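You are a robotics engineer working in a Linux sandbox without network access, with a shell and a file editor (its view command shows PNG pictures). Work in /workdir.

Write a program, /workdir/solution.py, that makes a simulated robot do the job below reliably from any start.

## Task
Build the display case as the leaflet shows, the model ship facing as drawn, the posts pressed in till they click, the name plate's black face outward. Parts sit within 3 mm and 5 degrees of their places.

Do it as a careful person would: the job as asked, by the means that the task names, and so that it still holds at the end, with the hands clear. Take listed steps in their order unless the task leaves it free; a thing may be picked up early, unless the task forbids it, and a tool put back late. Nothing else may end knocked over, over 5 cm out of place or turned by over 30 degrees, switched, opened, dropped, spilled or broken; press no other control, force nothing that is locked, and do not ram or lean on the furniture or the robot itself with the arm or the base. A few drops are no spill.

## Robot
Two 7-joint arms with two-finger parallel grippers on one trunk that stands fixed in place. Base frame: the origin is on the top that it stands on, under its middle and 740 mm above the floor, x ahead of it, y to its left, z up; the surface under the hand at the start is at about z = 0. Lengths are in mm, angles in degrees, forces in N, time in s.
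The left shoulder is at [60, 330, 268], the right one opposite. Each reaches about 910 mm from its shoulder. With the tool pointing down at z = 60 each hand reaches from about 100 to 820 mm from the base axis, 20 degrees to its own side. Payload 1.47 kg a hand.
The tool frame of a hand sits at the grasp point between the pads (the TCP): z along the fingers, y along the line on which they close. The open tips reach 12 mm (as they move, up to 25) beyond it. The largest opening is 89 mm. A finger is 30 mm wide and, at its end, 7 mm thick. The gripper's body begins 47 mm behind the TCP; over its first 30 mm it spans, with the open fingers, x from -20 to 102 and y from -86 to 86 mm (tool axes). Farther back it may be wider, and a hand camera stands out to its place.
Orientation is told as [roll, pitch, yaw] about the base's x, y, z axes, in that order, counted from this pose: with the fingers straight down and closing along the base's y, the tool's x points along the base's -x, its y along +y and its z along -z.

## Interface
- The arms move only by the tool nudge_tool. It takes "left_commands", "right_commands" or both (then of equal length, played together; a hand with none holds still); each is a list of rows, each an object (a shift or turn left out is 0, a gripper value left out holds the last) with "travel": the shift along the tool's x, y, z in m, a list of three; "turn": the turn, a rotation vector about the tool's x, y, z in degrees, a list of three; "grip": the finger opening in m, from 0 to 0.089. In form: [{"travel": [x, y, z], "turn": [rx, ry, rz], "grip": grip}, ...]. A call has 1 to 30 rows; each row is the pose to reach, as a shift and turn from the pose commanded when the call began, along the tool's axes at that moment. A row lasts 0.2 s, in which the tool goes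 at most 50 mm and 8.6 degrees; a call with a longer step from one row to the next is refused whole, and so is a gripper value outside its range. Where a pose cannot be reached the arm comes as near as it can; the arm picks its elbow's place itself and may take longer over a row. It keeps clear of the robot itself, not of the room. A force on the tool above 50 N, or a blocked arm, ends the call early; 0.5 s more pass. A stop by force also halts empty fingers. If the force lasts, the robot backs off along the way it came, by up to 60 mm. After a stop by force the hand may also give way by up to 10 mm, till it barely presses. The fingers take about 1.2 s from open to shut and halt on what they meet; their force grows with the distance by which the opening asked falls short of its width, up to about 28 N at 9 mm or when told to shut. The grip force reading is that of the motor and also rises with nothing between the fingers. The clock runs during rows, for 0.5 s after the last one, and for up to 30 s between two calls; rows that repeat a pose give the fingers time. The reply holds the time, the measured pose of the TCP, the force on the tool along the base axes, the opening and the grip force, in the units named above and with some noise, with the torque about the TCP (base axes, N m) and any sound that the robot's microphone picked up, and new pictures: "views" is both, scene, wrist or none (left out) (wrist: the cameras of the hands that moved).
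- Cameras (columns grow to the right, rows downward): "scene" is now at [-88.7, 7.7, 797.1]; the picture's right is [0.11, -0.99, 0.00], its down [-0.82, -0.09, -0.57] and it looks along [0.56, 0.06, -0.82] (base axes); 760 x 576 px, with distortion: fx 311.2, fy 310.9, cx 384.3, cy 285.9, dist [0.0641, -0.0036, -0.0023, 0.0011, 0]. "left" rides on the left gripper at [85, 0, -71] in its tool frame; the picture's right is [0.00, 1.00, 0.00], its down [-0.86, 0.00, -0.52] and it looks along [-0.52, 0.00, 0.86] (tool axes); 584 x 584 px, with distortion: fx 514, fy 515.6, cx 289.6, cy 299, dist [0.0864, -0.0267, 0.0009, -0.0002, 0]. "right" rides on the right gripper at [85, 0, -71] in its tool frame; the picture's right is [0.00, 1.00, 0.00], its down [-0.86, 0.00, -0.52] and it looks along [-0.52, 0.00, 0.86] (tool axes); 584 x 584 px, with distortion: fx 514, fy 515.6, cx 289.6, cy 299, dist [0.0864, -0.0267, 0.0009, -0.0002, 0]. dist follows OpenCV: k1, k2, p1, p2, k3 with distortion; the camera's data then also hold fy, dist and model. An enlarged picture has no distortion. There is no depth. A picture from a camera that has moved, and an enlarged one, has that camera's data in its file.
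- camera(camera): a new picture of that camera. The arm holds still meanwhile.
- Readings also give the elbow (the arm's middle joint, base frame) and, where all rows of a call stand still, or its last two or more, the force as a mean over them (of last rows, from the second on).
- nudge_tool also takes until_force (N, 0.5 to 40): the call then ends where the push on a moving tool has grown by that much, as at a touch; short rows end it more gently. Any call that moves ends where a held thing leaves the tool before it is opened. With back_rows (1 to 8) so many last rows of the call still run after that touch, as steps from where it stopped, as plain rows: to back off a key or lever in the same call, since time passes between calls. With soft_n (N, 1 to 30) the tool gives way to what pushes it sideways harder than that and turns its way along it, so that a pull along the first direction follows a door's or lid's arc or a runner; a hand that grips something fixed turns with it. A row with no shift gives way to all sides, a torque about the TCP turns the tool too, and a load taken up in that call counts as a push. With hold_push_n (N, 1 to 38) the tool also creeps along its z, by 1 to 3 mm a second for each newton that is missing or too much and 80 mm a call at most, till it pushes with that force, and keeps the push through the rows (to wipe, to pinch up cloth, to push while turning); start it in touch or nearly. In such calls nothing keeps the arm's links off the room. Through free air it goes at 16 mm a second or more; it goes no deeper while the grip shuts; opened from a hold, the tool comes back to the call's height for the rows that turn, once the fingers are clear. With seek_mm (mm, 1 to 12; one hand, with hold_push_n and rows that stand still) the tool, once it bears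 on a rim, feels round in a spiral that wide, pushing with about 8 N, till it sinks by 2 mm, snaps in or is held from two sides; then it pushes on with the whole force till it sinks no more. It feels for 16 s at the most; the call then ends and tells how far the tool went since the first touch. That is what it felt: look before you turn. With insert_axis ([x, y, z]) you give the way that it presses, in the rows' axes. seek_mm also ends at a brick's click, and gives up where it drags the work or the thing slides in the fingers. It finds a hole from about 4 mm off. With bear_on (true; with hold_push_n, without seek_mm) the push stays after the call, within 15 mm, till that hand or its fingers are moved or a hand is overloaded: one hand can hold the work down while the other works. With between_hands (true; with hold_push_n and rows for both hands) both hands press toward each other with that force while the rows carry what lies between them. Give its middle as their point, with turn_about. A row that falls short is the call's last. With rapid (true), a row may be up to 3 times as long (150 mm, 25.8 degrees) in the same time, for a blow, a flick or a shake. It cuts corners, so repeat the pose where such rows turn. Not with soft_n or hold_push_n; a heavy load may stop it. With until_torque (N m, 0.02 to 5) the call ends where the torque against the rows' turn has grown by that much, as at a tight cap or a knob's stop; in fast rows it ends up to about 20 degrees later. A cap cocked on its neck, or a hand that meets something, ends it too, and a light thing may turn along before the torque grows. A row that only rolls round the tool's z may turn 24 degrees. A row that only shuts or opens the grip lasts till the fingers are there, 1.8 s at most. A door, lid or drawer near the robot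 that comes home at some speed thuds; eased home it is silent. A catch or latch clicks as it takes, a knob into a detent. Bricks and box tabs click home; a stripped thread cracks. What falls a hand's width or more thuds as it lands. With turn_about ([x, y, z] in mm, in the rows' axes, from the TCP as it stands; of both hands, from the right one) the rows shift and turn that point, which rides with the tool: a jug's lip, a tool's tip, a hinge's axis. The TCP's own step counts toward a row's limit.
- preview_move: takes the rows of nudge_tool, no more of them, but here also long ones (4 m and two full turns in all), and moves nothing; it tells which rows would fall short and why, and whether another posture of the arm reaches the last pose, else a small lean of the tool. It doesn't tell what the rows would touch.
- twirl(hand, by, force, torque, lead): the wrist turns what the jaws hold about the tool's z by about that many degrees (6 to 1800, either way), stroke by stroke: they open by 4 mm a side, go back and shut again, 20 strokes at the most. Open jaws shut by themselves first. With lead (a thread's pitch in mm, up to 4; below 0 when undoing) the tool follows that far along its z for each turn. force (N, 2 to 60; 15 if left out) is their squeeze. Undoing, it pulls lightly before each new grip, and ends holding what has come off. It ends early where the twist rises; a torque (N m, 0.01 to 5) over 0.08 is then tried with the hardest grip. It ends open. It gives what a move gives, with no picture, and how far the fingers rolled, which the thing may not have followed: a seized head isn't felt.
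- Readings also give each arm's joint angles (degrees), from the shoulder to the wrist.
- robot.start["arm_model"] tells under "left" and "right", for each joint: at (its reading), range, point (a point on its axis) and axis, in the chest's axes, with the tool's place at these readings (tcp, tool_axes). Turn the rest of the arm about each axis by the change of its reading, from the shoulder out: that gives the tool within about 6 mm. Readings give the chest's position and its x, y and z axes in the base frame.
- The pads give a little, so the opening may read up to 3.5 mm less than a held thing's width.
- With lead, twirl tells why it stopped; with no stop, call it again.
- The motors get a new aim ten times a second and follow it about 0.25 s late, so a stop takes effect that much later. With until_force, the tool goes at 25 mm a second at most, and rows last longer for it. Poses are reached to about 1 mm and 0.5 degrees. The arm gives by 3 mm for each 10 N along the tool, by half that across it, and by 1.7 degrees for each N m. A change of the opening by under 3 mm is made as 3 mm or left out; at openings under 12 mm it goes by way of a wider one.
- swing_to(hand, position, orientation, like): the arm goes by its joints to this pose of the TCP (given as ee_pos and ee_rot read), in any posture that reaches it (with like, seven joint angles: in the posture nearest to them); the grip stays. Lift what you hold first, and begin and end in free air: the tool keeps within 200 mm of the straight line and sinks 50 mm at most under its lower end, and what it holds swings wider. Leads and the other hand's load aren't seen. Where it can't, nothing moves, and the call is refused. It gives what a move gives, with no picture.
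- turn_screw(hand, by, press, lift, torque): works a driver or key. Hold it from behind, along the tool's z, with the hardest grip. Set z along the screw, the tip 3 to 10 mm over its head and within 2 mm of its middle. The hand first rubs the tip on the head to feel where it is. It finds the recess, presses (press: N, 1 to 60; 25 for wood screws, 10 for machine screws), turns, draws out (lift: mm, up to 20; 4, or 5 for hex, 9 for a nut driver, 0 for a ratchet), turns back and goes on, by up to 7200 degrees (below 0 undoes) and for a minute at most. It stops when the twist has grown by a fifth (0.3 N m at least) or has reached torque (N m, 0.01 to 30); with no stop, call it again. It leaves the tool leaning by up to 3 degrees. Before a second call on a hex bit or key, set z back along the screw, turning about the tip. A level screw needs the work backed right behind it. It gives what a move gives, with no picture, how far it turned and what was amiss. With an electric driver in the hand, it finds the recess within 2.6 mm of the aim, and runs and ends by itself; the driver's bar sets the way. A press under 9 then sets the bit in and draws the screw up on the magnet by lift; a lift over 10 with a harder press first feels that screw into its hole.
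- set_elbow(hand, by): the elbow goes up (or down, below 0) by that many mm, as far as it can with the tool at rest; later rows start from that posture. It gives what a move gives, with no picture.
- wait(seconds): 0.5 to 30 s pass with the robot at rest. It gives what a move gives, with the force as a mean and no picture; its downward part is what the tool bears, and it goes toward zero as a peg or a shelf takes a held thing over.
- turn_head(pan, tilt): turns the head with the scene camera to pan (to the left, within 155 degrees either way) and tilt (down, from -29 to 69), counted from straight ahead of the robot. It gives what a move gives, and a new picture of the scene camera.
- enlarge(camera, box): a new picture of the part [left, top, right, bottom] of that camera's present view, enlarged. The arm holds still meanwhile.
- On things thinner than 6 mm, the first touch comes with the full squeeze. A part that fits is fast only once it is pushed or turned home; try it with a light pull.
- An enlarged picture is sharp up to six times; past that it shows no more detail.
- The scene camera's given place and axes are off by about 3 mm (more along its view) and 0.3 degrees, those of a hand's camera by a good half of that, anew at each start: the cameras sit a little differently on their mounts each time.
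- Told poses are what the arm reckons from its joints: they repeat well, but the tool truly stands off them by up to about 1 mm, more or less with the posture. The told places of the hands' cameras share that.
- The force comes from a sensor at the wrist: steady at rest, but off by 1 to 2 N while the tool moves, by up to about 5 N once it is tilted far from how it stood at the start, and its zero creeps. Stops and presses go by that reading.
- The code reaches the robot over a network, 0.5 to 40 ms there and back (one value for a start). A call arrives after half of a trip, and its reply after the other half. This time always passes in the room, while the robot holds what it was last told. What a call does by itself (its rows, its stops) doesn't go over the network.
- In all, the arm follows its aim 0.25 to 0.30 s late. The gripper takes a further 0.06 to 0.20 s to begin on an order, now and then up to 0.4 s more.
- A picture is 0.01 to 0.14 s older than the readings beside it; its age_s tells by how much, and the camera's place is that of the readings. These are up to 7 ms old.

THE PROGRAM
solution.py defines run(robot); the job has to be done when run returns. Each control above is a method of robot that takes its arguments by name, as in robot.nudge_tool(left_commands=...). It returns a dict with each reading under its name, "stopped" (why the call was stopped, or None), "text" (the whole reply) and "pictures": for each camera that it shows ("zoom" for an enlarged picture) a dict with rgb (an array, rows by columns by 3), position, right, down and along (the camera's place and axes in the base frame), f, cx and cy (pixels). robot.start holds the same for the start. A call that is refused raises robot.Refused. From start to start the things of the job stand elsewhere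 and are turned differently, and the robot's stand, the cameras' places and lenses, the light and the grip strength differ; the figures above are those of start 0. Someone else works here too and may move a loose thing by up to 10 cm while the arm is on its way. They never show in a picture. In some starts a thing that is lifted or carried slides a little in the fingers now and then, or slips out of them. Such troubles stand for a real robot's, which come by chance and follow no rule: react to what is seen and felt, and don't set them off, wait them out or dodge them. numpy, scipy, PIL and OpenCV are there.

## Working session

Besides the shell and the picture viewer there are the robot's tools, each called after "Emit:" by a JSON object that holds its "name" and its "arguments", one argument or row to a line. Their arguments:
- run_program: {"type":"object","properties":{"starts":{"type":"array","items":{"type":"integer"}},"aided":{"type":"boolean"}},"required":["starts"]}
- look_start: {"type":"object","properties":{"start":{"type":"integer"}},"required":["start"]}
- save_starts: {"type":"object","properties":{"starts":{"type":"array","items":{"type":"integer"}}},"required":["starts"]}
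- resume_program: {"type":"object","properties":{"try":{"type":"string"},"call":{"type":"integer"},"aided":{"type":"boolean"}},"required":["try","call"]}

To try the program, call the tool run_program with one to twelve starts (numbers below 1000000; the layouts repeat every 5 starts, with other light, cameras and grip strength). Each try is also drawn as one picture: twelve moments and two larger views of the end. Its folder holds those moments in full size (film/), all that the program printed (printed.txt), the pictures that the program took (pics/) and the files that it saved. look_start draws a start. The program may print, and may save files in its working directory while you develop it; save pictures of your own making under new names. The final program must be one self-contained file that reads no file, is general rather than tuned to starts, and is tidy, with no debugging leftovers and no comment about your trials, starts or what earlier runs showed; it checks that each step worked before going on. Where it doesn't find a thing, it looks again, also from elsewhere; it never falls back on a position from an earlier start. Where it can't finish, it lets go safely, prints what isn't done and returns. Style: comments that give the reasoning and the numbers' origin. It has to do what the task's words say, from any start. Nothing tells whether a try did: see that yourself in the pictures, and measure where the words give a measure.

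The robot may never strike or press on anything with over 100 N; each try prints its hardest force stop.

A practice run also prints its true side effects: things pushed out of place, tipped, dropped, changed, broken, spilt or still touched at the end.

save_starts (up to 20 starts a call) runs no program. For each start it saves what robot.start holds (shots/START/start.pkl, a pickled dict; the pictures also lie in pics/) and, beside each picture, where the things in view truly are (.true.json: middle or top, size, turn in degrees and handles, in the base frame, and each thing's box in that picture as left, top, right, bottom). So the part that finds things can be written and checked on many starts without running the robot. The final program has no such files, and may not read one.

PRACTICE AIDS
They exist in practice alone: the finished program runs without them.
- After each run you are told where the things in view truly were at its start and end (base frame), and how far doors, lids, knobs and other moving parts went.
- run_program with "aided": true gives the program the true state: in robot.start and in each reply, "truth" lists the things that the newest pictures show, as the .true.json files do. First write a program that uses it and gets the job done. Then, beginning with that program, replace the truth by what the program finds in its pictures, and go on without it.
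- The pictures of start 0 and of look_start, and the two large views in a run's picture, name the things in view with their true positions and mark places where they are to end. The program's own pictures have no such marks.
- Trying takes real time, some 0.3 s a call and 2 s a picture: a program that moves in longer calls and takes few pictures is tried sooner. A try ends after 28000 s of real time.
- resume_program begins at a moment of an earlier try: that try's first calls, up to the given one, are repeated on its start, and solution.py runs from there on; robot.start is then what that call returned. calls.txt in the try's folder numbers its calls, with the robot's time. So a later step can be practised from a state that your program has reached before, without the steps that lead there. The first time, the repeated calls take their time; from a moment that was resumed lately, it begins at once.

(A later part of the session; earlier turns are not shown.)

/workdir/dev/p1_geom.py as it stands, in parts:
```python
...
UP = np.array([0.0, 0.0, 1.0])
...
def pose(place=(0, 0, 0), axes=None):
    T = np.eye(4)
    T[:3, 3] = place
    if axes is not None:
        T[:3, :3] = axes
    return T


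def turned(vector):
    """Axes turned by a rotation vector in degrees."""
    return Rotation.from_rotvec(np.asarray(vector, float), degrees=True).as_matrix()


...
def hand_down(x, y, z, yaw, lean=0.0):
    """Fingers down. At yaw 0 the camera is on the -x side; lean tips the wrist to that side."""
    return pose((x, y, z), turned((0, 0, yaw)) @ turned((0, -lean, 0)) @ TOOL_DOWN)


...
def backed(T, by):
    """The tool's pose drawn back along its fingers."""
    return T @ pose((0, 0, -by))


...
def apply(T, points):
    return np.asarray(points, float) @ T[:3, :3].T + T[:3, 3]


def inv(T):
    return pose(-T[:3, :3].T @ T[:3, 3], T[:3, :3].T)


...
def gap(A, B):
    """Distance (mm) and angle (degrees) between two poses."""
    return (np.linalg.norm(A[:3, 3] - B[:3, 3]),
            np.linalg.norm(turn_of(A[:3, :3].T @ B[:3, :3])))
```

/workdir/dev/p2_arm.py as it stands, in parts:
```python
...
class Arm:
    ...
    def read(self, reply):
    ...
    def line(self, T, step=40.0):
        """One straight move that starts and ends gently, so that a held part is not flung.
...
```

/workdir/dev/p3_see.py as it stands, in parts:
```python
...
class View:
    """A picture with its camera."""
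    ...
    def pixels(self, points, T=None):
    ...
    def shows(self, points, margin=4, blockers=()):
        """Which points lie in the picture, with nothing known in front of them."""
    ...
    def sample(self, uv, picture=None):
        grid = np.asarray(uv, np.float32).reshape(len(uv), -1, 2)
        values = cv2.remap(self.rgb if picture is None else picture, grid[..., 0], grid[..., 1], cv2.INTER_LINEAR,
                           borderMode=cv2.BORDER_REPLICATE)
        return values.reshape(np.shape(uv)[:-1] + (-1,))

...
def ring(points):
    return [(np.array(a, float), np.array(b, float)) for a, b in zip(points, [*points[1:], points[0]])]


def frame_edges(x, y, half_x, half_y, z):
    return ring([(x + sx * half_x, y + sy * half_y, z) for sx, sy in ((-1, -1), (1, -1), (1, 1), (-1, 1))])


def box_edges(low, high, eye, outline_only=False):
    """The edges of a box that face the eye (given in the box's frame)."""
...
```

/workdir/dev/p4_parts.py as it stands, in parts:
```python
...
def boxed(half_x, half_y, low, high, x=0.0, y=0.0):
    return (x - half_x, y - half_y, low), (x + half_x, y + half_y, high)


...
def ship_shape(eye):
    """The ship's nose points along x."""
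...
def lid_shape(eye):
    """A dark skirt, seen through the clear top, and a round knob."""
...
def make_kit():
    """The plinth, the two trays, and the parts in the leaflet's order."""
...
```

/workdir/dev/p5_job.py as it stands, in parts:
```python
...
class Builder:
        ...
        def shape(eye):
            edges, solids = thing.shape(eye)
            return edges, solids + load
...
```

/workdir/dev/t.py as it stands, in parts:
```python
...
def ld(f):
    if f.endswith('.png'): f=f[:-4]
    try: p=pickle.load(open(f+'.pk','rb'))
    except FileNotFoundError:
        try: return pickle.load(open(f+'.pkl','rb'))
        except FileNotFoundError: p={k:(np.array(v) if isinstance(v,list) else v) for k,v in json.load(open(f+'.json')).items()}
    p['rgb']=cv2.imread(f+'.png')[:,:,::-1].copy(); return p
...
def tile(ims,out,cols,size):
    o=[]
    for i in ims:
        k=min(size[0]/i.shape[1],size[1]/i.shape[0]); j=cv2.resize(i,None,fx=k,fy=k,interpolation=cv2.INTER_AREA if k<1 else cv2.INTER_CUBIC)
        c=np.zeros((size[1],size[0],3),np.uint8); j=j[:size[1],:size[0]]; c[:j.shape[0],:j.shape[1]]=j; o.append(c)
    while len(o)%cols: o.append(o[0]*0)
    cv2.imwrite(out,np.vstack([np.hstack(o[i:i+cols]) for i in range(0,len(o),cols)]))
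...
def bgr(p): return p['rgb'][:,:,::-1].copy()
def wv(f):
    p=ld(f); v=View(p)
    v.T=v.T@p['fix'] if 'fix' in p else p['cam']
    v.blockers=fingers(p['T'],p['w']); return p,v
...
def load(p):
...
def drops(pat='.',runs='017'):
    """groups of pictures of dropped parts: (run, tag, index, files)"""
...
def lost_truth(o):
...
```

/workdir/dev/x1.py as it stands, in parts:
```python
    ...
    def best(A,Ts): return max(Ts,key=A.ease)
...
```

View /tmp/a.png

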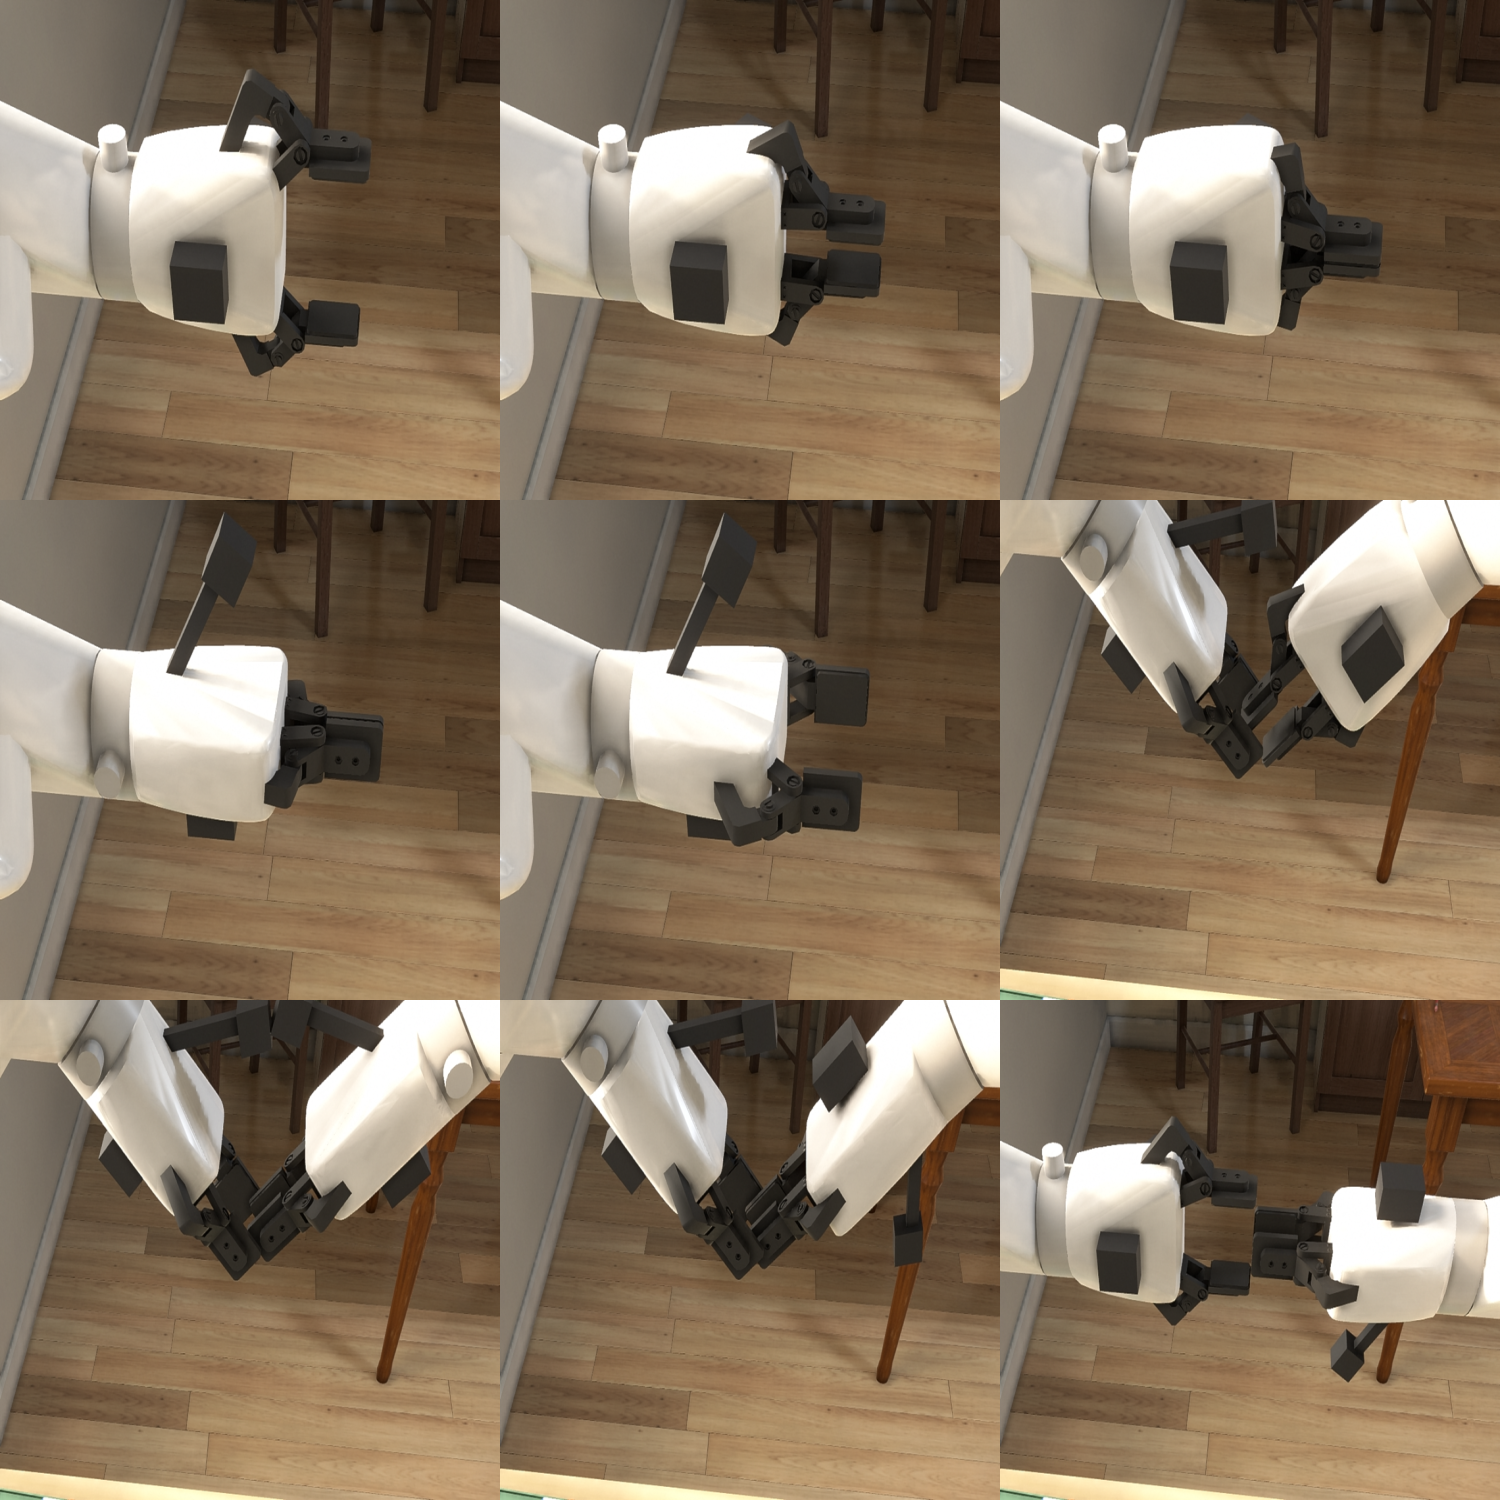

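```bash
cd /workdir; cat > /tmp/k2.py <<'E'
exec(open('/workdir/dev/t.py').read())
H=np.array([500.,0,420])
def at(sign,tilt,roll,back): return backed(pose(H,turned((-sign*tilt,0,0))@hand_down(0,0,0,roll)[:3,:3]),back)
def hand_boxes(width):
    tip = np.interp(width, (25, 40, 62, 70, 89), (25.1, 24.3, 20.7, 18.7, 12.6))
    B=[boxed(half_x, thick / 2, -60, tip - back, y=side * (width + thick) / 2) for side in (-1, 1) for half_x,thick, back in ((15,7, 0), (10,13, 5), (12,28, 33),(12,45,55))]
    return B+[boxed(20,60,-80,-47),boxed(32,60,-130,-80),boxed(10,20,-112,-80,x=-38),boxed(17,21,-100,-62,x=86),boxed(25,5,-115,-85,x=52),boxed(45,45,-260,-130)]
ims=[]
for f,T,w in (('s009',at(1,90,180,20),89),('s012',at(1,90,180,20),23),('s019',at(1,90,90,20),0),('s053',at(1,45,90,21),60)):
    p=ld('runs/019_start0/'+f); v=View(p); im=bgr(p); k=750/im.shape[1]; im=cv2.resize(im,None,fx=k,fy=k)
    for TT,ww in [(T,w)]+([(at(-1,45,90,25),23)] if f=='s053' else []):
      for b in hand_boxes(ww):
        for a,c in box_edges(*b,apply(inv(TT),v.eye)):
            uv=v.pixels(apply(TT,[a,c]))*k; cv2.line(im,tuple(map(int,uv[0])),tuple(map(int,uv[1])),(0,0,255),1,cv2.LINE_AA)
    ims.append(im)
tile(ims,'/tmp/a.png',2,(750,750))
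E
python3 /tmp/k2.py
```

```text
(no output)
```

View /tmp/a.png

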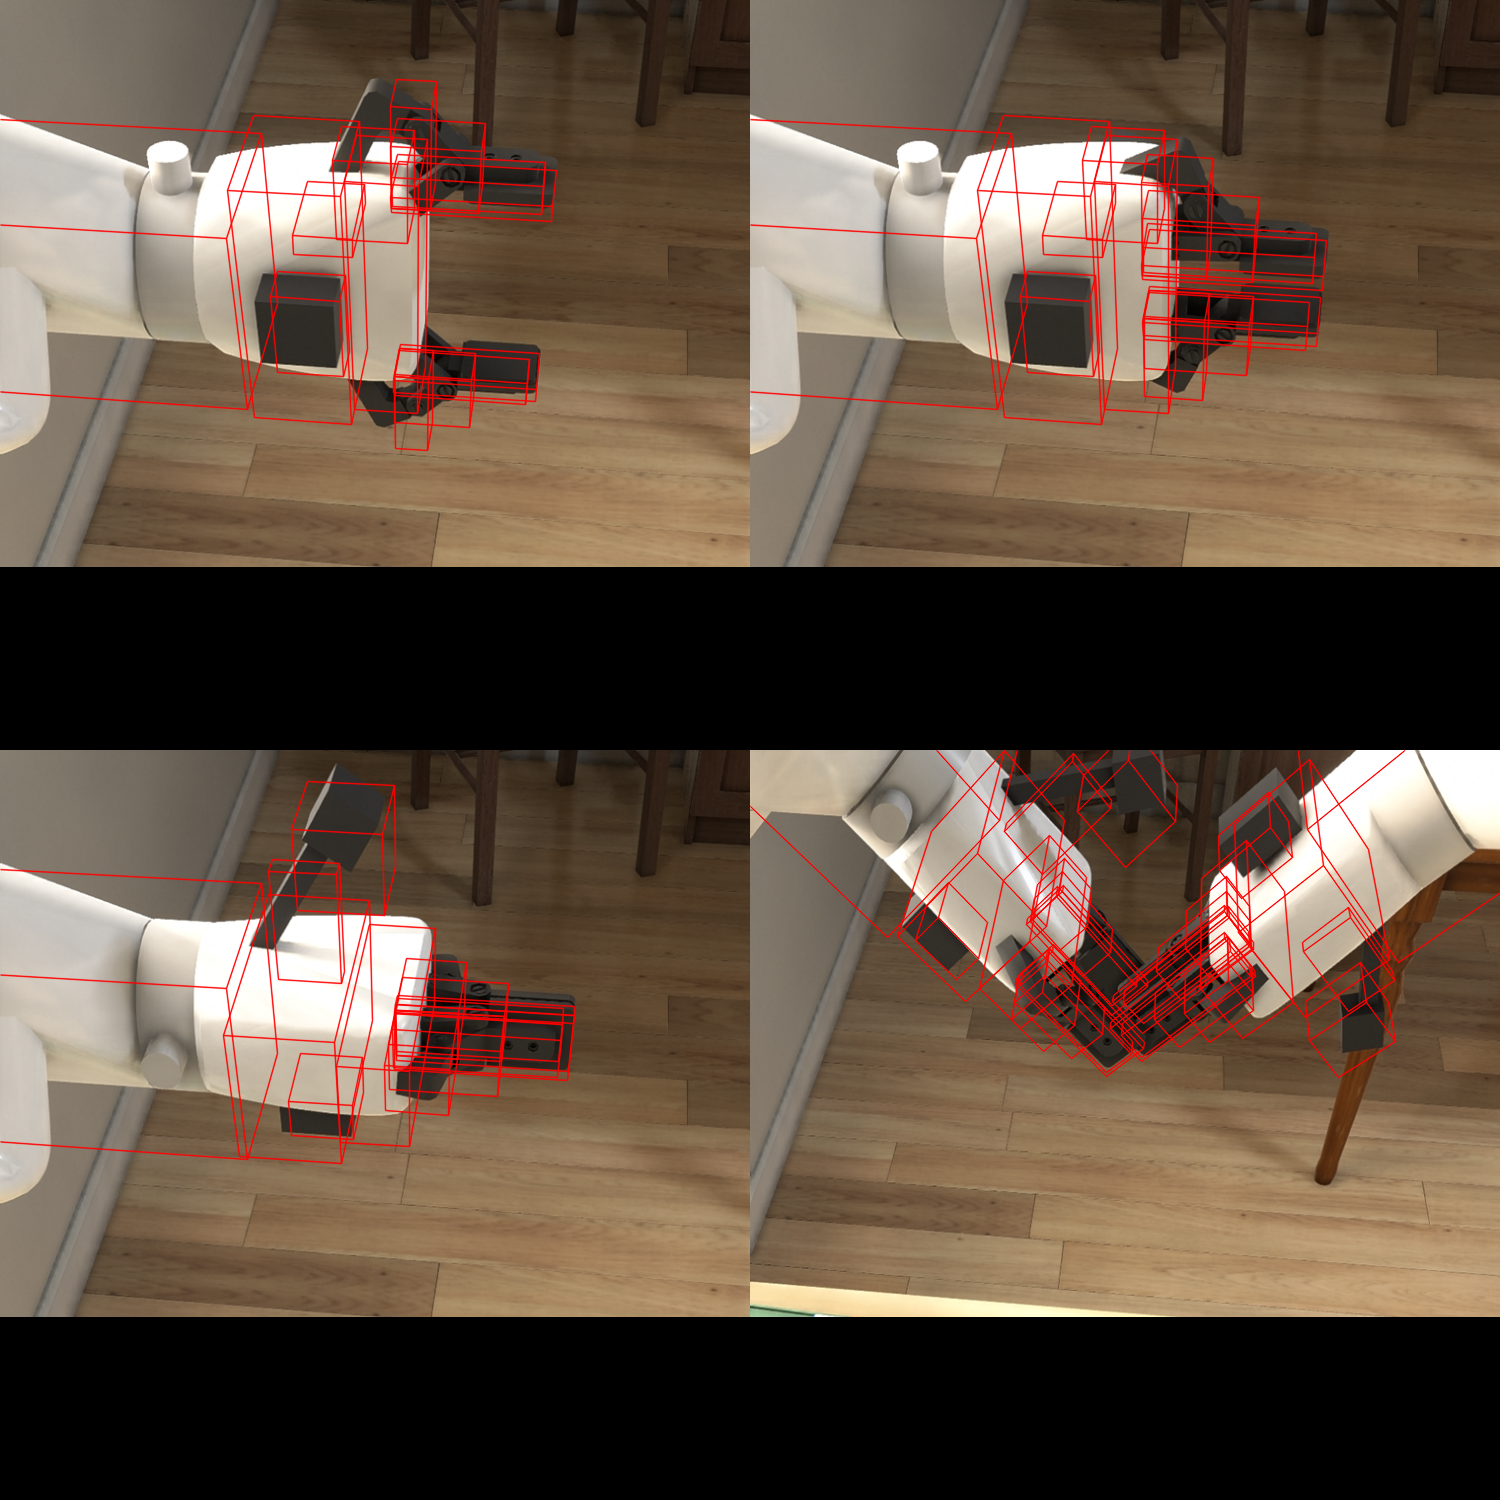

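```bash
cd /workdir; cat > dev/h.py <<'E'
def tinted(view):
    v = copy.copy(view); v.__dict__.pop('flow', None)
    level = cv2.GaussianBlur(np.log(view.rgb + 20), (0, 0), 1.0)
    v.rgb = 500 * np.exp(GAIN * (level - level.mean(2, keepdims=True)))
    return v
GAIN=6; KF=0.016
def strange(view, known):
    level = cv2.GaussianBlur(np.log(view.rgb + 20), (0, 0), 1.0)
    dx, dy = (cv2.Sobel(level, -1, *d) / 8 for d in ((1, 0), (0, 1)))
    flow = cv2.GaussianBlur(np.dstack([(dx * dx - dy * dy).mean(2), (2 * dx * dy).mean(2)]), (0, 0), 1.0)
    flow = flow / (np.linalg.norm(flow, axis=2, keepdims=True) + KF ** 2)
    for T, shape in known:
        for a, b in shape(apply(inv(T), view.eye))[0]:
            cv2.polylines(flow, [np.int32(np.round(view.pixels(apply(T, np.linspace(a, b, 6)))))], False, (0,0), 7)
    return flow

def hunt(views, flows, edges, attitudes, middle, radius, cell=3.0, count=30):
    ends = np.array(edges)
    centre = (ends.min((0, 1)) + ends.max((0, 1))) / 2
    pad = int(np.linalg.norm(ends - centre, axis=2).max() / cell) + 1
    n, levels = int(radius / cell), int(25 / cell) + 1
    xy = np.arange(-n - pad, n + pad + 1) * cell
    grid = np.stack(np.meshgrid(xy + middle[0], xy + middle[1], np.arange(levels + 2 * pad) * cell, indexing="ij"), -1)
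    points = grid.reshape(len(xy), -1, 3)
    field, seen = 0, 1.0
    for view,flow in zip(views,flows):
        ray = points - view.eye
        far = np.linalg.norm(ray, axis=-1, keepdims=True)
        v = np.cross(ray, view.T[:3, 0]); v /= np.linalg.norm(v, axis=-1, keepdims=True)
        u = np.cross(v, ray / far)
        shown = view.shows(points)
        flow = view.sample(view.pixels(points), cv2.GaussianBlur(flow,(0,0), 0.3 * cell * view.f[0] / np.linalg.norm(middle - view.eye))) * shown[..., None]
        outer = lambda a, b: (a[..., :, None] * b[..., None, :]).reshape(*a.shape[:-1], 9).astype(np.float32)
        field = field + flow[..., :1] * (outer(v, v) - outer(u, u)) - 2 * flow[..., 1:] * outer(u, v)
        seen = seen + shown
    field = np.float32(field / seen[..., None]).reshape(*grid.shape[:3], 9).transpose(3, 2, 0, 1).copy()
    found = []
    for R in attitudes:
        lying = (ends - centre) @ R.T
        lowest = lying[..., 2].min()
        sums, along = {}, {}
        for a, b in lying:
            length = np.linalg.norm(b - a)
            d = np.outer(b - a, b - a).ravel() / length ** 2
            key = tuple(d.round(2))
            if key not in along:
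                along[key] = np.tensordot(np.float32(d), field[:levels + int(np.ptp(lying[..., 2]) / cell) + 1], 1); sums[key]=[]
            m = int(np.clip(length / cell / 2, 1, 10))
            for p in a + (b - a) * (np.arange(m)[:, None] + 0.5) / m:
                i, j, h = np.round((p - (0, 0, lowest)) / cell).astype(int) + (pad, pad, 0)
                sums[key].append(along[key][h:h + levels, i:i + 2 * n + 1, j:j + 2 * n + 1])
        score=sum(sum(l) for l in sums.values())/sum(map(len,sums.values()))
        h, i, j = np.unravel_index(score.argmax(), score.shape)
        found.append((score[h, i, j], pose(grid[i + pad, j + pad, h] - lowest * UP - R @ centre, R)))
    found.sort(key=lambda f: -f[0]); best = []
    for s, T in found:
        if len(best) < count and all(np.linalg.norm(apply(T, centre) - apply(B, centre)) > 3 * cell or gap(T, B)[1] > 20 for _, B in best): best.append((s, T))
    return best

def pane_shape(half):
    return lambda eye: (box_edges(*boxed(half, 1.5, 0, 90), eye, outline_only=True), [])
def rect(hx,z0,z1,y=0): return ring([(-hx,y,z0),(hx,y,z0),(hx,y,z1),(-hx,y,z1)])
def atts(yaws, tilts): return [turned((0,0,a))@turned((0,b,0))@turned((t,0,0)) for a in yaws for t,b in tilts]
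def model(name):
    if name=='post': return post_shape,[(a,b) for e in ((99,99,200),(-99,-99,-200)) for a,b in box_edges(*boxed(7,7,12,103),np.array(e))]+[(a,b) for e in ((99,99,200),(-99,-99,-200)) for a,b in box_edges(*boxed(5,5,0,12),np.array(e))], atts(range(0,360,5),[(t,0) for t in (0,8,18,30,42,54,66,78,90,102)]),52
    if name=='ship': return ship_shape,ship_shape(np.array((-200.,0,300)))[0],[turned((0,0,a))@turned((0,b,0)) for a in range(0,360,8) for b in (0,49)],30
    if name=='lid': return lid_shape,lid_shape(np.array((0.,0,300)))[0],atts(range(0,180,4),[(0,0),(8,0),(-8,0),(0,8),(0,-8)]),15
    if name=='name plate': return plate_shape,rect(30,0,24),atts(range(0,360,8),[(t,b) for t in (0,30,60,90) for b in (0,-15,15)]),12
    h=38.5 if 'narrow' in name else 58.5
    return pane_shape(h),rect(h,0,90),atts(range(0,360,5),[(0,0),(10,0),(20,0),(30,0),(42,0),(54,0)]+[(t,b) for t in (66,78,90) for b in (0,-10,10)]),45
def world_known(p,o):
    K=[]; th=[B.plinth,B.post_tray,B.pane_tray,*B.parts]
    for i,t in enumerate(th):
        T=p['world'][t.name+str(i)]
        if i==o[2]+3 or T is None: continue
        if i>3 and t.name!='lid' and abs(T[2,3]-8)>2: continue
        K.append((T,t.shape or model(t.name)[0]))
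    return K
B=Builder.__new__(Builder); B.plinth,B.post_tray,B.pane_tray,B.parts=make_kit()
E
cat > /tmp/h1.py <<'E'
exec(open('/workdir/dev/t.py').read()); exec(open('/workdir/dev/h.py').read())
for o in drops(sys.argv[1]):
    lt=lost_truth(o)
    if not lt or lt[0]['centre'][2]<0 or len(o[-1])<3: continue
    t,at=lt; pv_=[wv(f) for f in o[-1]]; views=[v for p,v in pv_]; tv=[tinted(v) for v in views]; K=world_known(pv_[0][0],o)
    shape,edges,A,zc=model(o[1]); t0=time.time()
    flows=[strange(v,K) for v in tv]
    H=hunt(views,flows,edges,A,at,105); t1=time.time()-t0
    def good(T): 
        tl=np.degrees(np.arccos(np.clip(T[2,2],-1,1))); return np.linalg.norm(apply(T,(0,0,zc))-t['centre'])<12 and min(abs(tl-t['tilt']),abs(180-tl-t['tilt']))<15
    ok=[i for i in range(len(H)) if good(H[i][1])]
    pickle.dump(H,open('/tmp/H_%s_%d.pk'%(o[0],o[2]),'wb'))
    print(o[0][9:],o[1],'tilt',t['tilt'],'%.0fs'%t1,'top %.3f'%H[0][0],'| first ok',ok and '#%d %.3f'%(ok[0],H[ok[0]][0]),flush=True)
E
export OMP_NUM_THREADS=1 OPENBLAS_NUM_THREADS=1; (python3 /tmp/h1.py 'post|ship|lid' > /tmp/o1 &  python3 /tmp/h1.py 'pane|star|plate' > /tmp/o2; wait); cat /tmp/o1 /tmp/o2
```

```text
0 ship tilt 49 12s top 0.159 | first ok #0 0.159
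0 post tilt 0 36s top 0.265 | first ok []
0 post tilt 90 30s top 0.202 | first ok #0 0.202
1 post tilt 91 33s top 0.264 | first ok #3 0.238
1 post tilt 91 34s top 0.274 | first ok #0 0.274
2 ship tilt 49 10s top 0.147 | first ok #0 0.147
2 post tilt 90 31s top 0.225 | first ok #0 0.225
2 post tilt 86 35s top 0.231 | first ok #0 0.231
3 lid tilt 0 46s top 0.528 | first ok #0 0.528
3 ship tilt 0 10s top 0.252 | first ok #0 0.252
3 post tilt 8 35s top 0.259 | first ok []
3 post tilt 101 31s top 0.230 | first ok #0 0.230
4 ship tilt 0 5s top 0.289 | first ok #0 0.289
4 post tilt 0 21s top 0.206 | first ok []
4 post tilt 90 28s top 0.290 | first ok #0 0.290
5 ship tilt 49 8s top 0.160 | first ok #0 0.160
5 post tilt 62 21s top 0.232 | first ok #15 0.154
5 post tilt 0 15s top 0.159 | first ok []
6 post tilt 90 15s top 0.309 | first ok #0 0.309
6 post tilt 33 14s top 0.275 | first ok []
7 lid tilt 0 21s top 0.560 | first ok #0 0.560
7 ship tilt 0 5s top 0.226 | first ok #0 0.226
7 post tilt 0 15s top 0.192 | first ok []
7 post tilt 0 15s top 0.215 | first ok []
0 star backdrop tilt 90 41s top 0.576 | first ok #0 0.576
0 narrow pane tilt 0 27s top 0.130 | first ok []
0 name plate tilt 0 9s top 0.245 | first ok []
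1 wide pane tilt 3 38s top 0.109 | first ok []
1 name plate tilt 0 9s top 0.259 | first ok []
2 star backdrop tilt 3 37s top 0.209 | first ok []
3 star backdrop tilt 0 36s top 0.315 | first ok #0 0.315
3 narrow pane tilt 90 29s top 0.271 | first ok #0 0.271
3 wide pane tilt 108 38s top 0.222 | first ok #0 0.222
3 name plate tilt 90 10s top 0.375 | first ok #0 0.375
4 star backdrop tilt 0 39s top 0.215 | first ok []
4 name plate tilt 0 10s top 0.295 | first ok []
5 star backdrop tilt 90 29s top 0.612 | first ok #0 0.612
5 narrow pane tilt 77 16s top 0.215 | first ok #0 0.215
6 narrow pane tilt 0 24s top 0.127 | first ok []
6 name plate tilt 90 8s top 0.363 | first ok #7 0.300
7 star backdrop tilt 30 27s top 0.254 | first ok []
7 name plate tilt 0 5s top 0.254 | first ok []
```

```bash
cd /workdir; cat > /tmp/h2.py <<'E'
exec(open('/workdir/dev/t.py').read()); exec(open('/workdir/dev/h.py').read())
ims=[]
for o in drops('.'):
    if o[0][-1]+':'+str(o[2]) not in sys.argv[1:]: continue
    pv_=[wv(f) for f in o[-1]]; views=[v for p,v in pv_]; K=world_known(pv_[0][0],o)
    shape,edges,A,zc=model(o[1]); H=pickle.load(open('/tmp/H_%s_%d.pk'%(o[0],o[2]),'rb'))
    for v in views:
        f=strange(tinted(v),K); m=np.linalg.norm(f,axis=2)
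        im=np.uint8(np.clip(v.rgb[:,:,::-1]*0.6+m[...,None]*100,0,255)).copy()
        for (s,T),c in zip(H[:3],((0,0,255),(0,255,255),(255,0,255))):
            for a,b in edges:
                uv=v.pixels(apply(T,[a,b])); cv2.line(im,tuple(map(int,uv[0])),tuple(map(int,uv[1])),c,1,cv2.LINE_AA)
        ims.append(im)
tile(ims,'/tmp/a.png',3,(480,480))
E
python3 /tmp/h2.py 4:1 4:5 7:5
```

```text
(no output)
```

View /tmp/a.png

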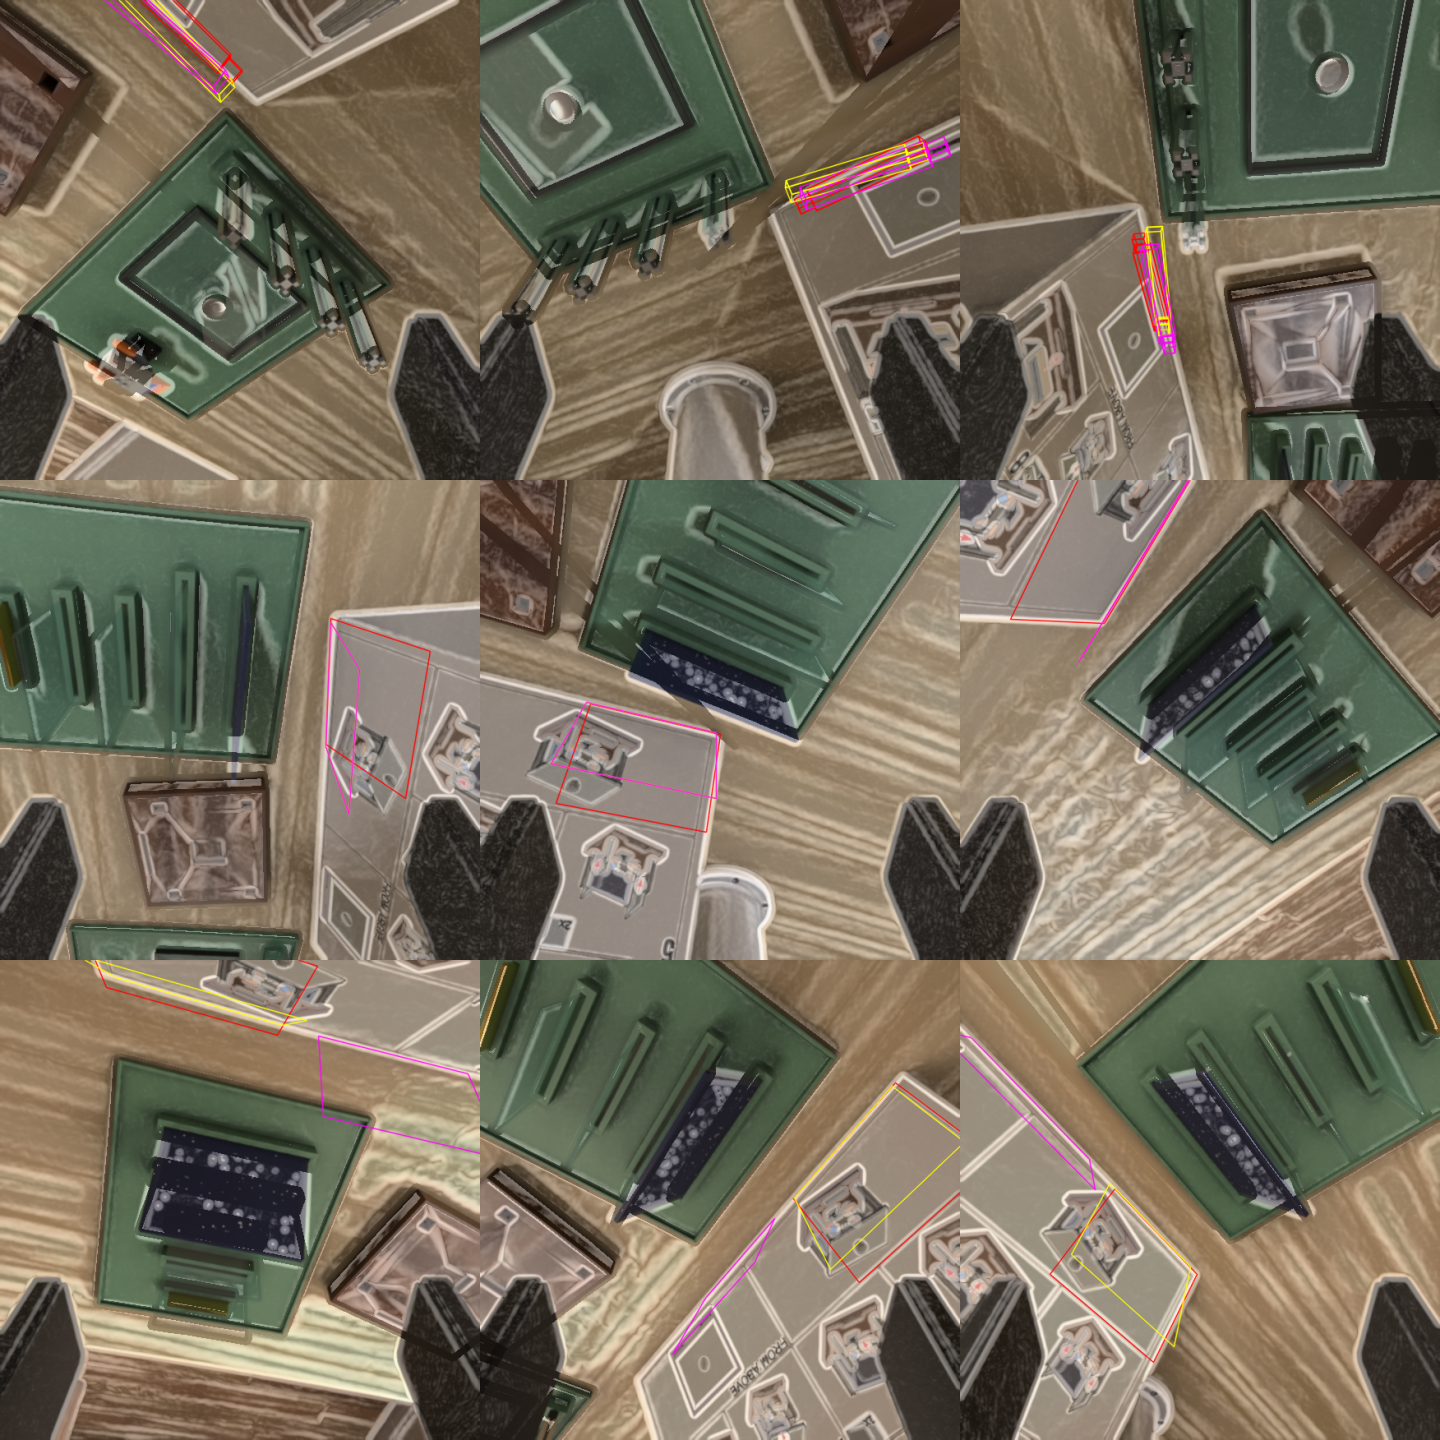

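```bash
cd /workdir; python3 - <<'E'
s=open('dev/h.py').read()
a=s.index('def strange'); b=s.index('def pane_shape')
s=s[:a]+'''def strange(view, known):
    flow = 0
    for picture in {'h':[tinted(view)],'l':[view],'b':[view,tinted(view)]}[MODE]:
        level = cv2.GaussianBlur(np.log(picture.rgb + 20), (0, 0), 1.0)
        dx, dy = (cv2.Sobel(level, -1, *d) / 8 for d in ((1, 0), (0, 1)))
        flow = flow + cv2.GaussianBlur(np.dstack([(dx * dx - dy * dy).mean(2), (2 * dx * dy).mean(2)]), (0, 0), 1.0)
    flow = flow / (np.linalg.norm(flow, axis=2, keepdims=True) + KF ** 2)
    expected = np.zeros_like(flow)
    for T, shape in known:
        for a, b in shape(apply(inv(T), view.eye))[0]:
            uv = view.pixels(apply(T, np.linspace(a, b, 6)))
            angle = 2 * np.arctan2(*(uv[-1] - uv[0])[::-1])
            cv2.polylines(expected, [np.int32(np.round(uv))], False, (-np.cos(angle), -np.sin(angle)), 5)
    return flow * (1 - 0.6 * np.maximum((flow * expected).sum(2, keepdims=True), 0))
MODE='h'
def hunt(views, flows, edges, attitudes, middle, radius, cell=3.0, count=40):
    ends = np.array(edges)
    centre = (ends.min((0, 1)) + ends.max((0, 1))) / 2
    pad = int(np.linalg.norm(ends - centre, axis=2).max() / cell) + 1
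    n, levels = int(radius / cell), int(25 / cell) + 1
    xy = np.arange(-n - pad, n + pad + 1) * cell
    grid = np.stack(np.meshgrid(xy + middle[0], xy + middle[1], np.arange(levels + 2 * pad) * cell, indexing="ij"), -1)
    points = grid.reshape(len(xy), -1, 3)
    field, seen = 0, 1.0
    for view,flow in zip(views,flows):
        ray = points - view.eye
        far = np.linalg.norm(ray, axis=-1, keepdims=True)
        v = np.cross(ray, view.T[:3, 0]); v /= np.linalg.norm(v, axis=-1, keepdims=True)
        u = np.cross(v, ray / far)
        shown = view.shows(points)
        flow = view.sample(view.pixels(points), cv2.GaussianBlur(flow,(0,0), 0.3 * cell * view.f[0] / np.linalg.norm(middle - view.eye))) * shown[..., None]
        outer = lambda a, b: (a[..., :, None] * b[..., None, :]).reshape(*a.shape[:-1], 9).astype(np.float32)
        field = field + flow[..., :1] * (outer(v, v) - outer(u, u)) - 2 * flow[..., 1:] * outer(u, v)
        seen = seen + shown
    field = np.float32(field / seen[..., None]).reshape(*grid.shape[:3], 9).transpose(3, 2, 0, 1).copy()
    best = np.zeros((levels + pad, 2 * n + 1, 2 * n + 1), np.float32); which = np.zeros(best.shape, int)
    for k, R in enumerate(attitudes):
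        lying = (ends - centre) @ R.T
        low = round(-lying[..., 2].min() / cell)
        sums, along = {}, {}
        for a, b in lying:
            length = np.linalg.norm(b - a)
            d = np.outer(b - a, b - a).ravel() / length ** 2
            key = tuple(d.round(2))
            if key not in along:
                along[key] = np.tensordot(np.float32(d), field[:levels + int(np.ptp(lying[..., 2]) / cell) + 2], 1); sums[key]=[]
            m = int(np.clip(length / cell / 2, 1, 10))
            for p in a + (b - a) * (np.arange(m)[:, None] + 0.5) / m:
                i, j, h = np.round(p / cell).astype(int) + (pad, pad, low)
                sums[key].append(along[key][h:h + levels, i:i + 2 * n + 1, j:j + 2 * n + 1])
        # every direction of edges must be there
        score = np.prod([(np.maximum(sum(l) / len(l), 0) + 0.02) ** (len(l)**.5 / sum(len(m)**.5 for m in sums.values())) for l in sums.values()], 0)
        better = score > best[low:low + levels]
        best[low:low + levels][better], which[low:low + levels][better] = score[better], k
    best *= 1 - 0.3 * np.hypot(*np.meshgrid(*[xy[pad:-pad]] * 2)) / 100
    found = []
    for _ in range(count):
        h, i, j = np.unravel_index(best.argmax(), best.shape); R = attitudes[which[h, i, j]]
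        found.append((best[h, i, j], pose(grid[i + pad, j + pad, h] - R @ centre, R)))
        best[max(h - 2, 0):h + 3, max(i - 2, 0):i + 3, max(j - 2, 0):j + 3] = 0
    return found

'''+s[b:]
s=s.replace("[(a,b) for e in ((99,99,200),(-99,-99,-200)) for a,b in box_edges(*boxed(7,7,12,103),np.array(e))]+[(a,b) for e in ((99,99,200),(-99,-99,-200)) for a,b in box_edges(*boxed(5,5,0,12),np.array(e))], atts(range(0,360,5),[(t,0) for t in (0,8,18,30,42,54,66,78,90,102)])",
 "frame_edges(0,0,7,7,103)+frame_edges(0,0,6,6,1)+[(np.array((x,y,1.)),np.array((x,y,103.))) for x in (-7,7) for y in (-7,7)], atts(range(0,360,5),[(t,0) for t in (0,8,18,28,38,48,58,68,79,90)])")
open('dev/h.py','w').write(s)
E
cat > /tmp/h1.py <<'E'
exec(open('/workdir/dev/t.py').read()); exec(open('/workdir/dev/h.py').read())
MODE=sys.argv[2]
for o in drops(sys.argv[1]):
    lt=lost_truth(o)
    if not lt or lt[0]['centre'][2]<0 or len(o[-1])<3: continue
    t,at=lt; pv_=[wv(f) for f in o[-1]]; views=[v for p,v in pv_]; K=world_known(pv_[0][0],o)
    shape,edges,A,zc=model(o[1]); t0=time.time()
    flows=[strange(v,K) for v in views]
    H=hunt(views,flows,edges,A,at,105); t1=time.time()-t0
    def good(T): 
        tl=np.degrees(np.arccos(np.clip(T[2,2],-1,1))); return np.linalg.norm(apply(T,(0,0,zc))-t['centre'])<12 and min(abs(tl-t['tilt']),abs(180-tl-t['tilt']))<15
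    ok=[i for i in range(len(H)) if good(H[i][1])]
    pickle.dump(H,open('/tmp/H_%s_%d.pk'%(o[0],o[2]),'wb'))
    print(o[0][9:],o[2],o[1],'tilt',t['tilt'],'%.0fs'%t1,'top %.3f'%H[0][0],'| first ok',ok and '#%d %.3f'%(ok[0],H[ok[0]][0]),flush=True)
E
export OMP_NUM_THREADS=1 OPENBLAS_NUM_THREADS=1; (python3 /tmp/h1.py 'post|ship' b > /tmp/o1 &  python3 /tmp/h1.py 'pane|star|plate' h > /tmp/o2; wait); cat /tmp/o1 /tmp/o2
```

```text
0 0 ship tilt 49 9s top 0.152 | first ok #0 0.152
0 1 post tilt 0 15s top 0.178 | first ok []
0 4 post tilt 90 18s top 0.239 | first ok #0 0.239
1 2 post tilt 91 19s top 0.211 | first ok #0 0.211
1 3 post tilt 91 18s top 0.219 | first ok #1 0.192
2 0 ship tilt 49 7s top 0.135 | first ok #0 0.135
2 1 post tilt 90 13s top 0.209 | first ok #0 0.209
2 3 post tilt 86 18s top 0.184 | first ok #0 0.184
3 0 ship tilt 0 10s top 0.226 | first ok #0 0.226
3 1 post tilt 8 28s top 0.167 | first ok #1 0.165
3 3 post tilt 101 26s top 0.179 | first ok #0 0.179
4 0 ship tilt 0 11s top 0.261 | first ok #0 0.261
4 1 post tilt 0 27s top 0.141 | first ok #11 0.118
4 3 post tilt 90 27s top 0.153 | first ok #1 0.153
5 0 ship tilt 49 10s top 0.155 | first ok #0 0.155
5 1 post tilt 62 26s top 0.186 | first ok #1 0.177
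5 3 post tilt 0 27s top 0.167 | first ok #11 0.142
6 1 post tilt 90 27s top 0.201 | first ok #0 0.201
6 3 post tilt 33 26s top 0.164 | first ok #12 0.138
7 0 ship tilt 0 11s top 0.239 | first ok #0 0.239
7 1 post tilt 0 25s top 0.147 | first ok #2 0.140
7 3 post tilt 0 17s top 0.165 | first ok #32 0.115
0 5 star backdrop tilt 90 25s top 0.533 | first ok #0 0.533
0 7 narrow pane tilt 0 20s top 0.144 | first ok #5 0.139
0 10 name plate tilt 0 7s top 0.191 | first ok #0 0.191
1 8 wide pane tilt 3 27s top 0.148 | first ok #2 0.144
1 10 name plate tilt 0 7s top 0.187 | first ok #2 0.163
2 5 star backdrop tilt 3 21s top 0.224 | first ok #0 0.224
3 5 star backdrop tilt 0 32s top 0.288 | first ok #0 0.288
3 7 narrow pane tilt 90 30s top 0.262 | first ok #0 0.262
3 8 wide pane tilt 108 37s top 0.216 | first ok #0 0.216
3 10 name plate tilt 90 10s top 0.563 | first ok #0 0.563
4 5 star backdrop tilt 0 38s top 0.226 | first ok #0 0.226
4 10 name plate tilt 0 10s top 0.192 | first ok []
5 5 star backdrop tilt 90 38s top 0.594 | first ok #0 0.594
5 7 narrow pane tilt 77 28s top 0.307 | first ok #0 0.307
6 6 narrow pane tilt 0 28s top 0.167 | first ok #0 0.167
6 10 name plate tilt 90 10s top 0.531 | first ok #0 0.531
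7 5 star backdrop tilt 30 36s top 0.252 | first ok #0 0.252
7 10 name plate tilt 0 9s top 0.194 | first ok #1 0.176
```

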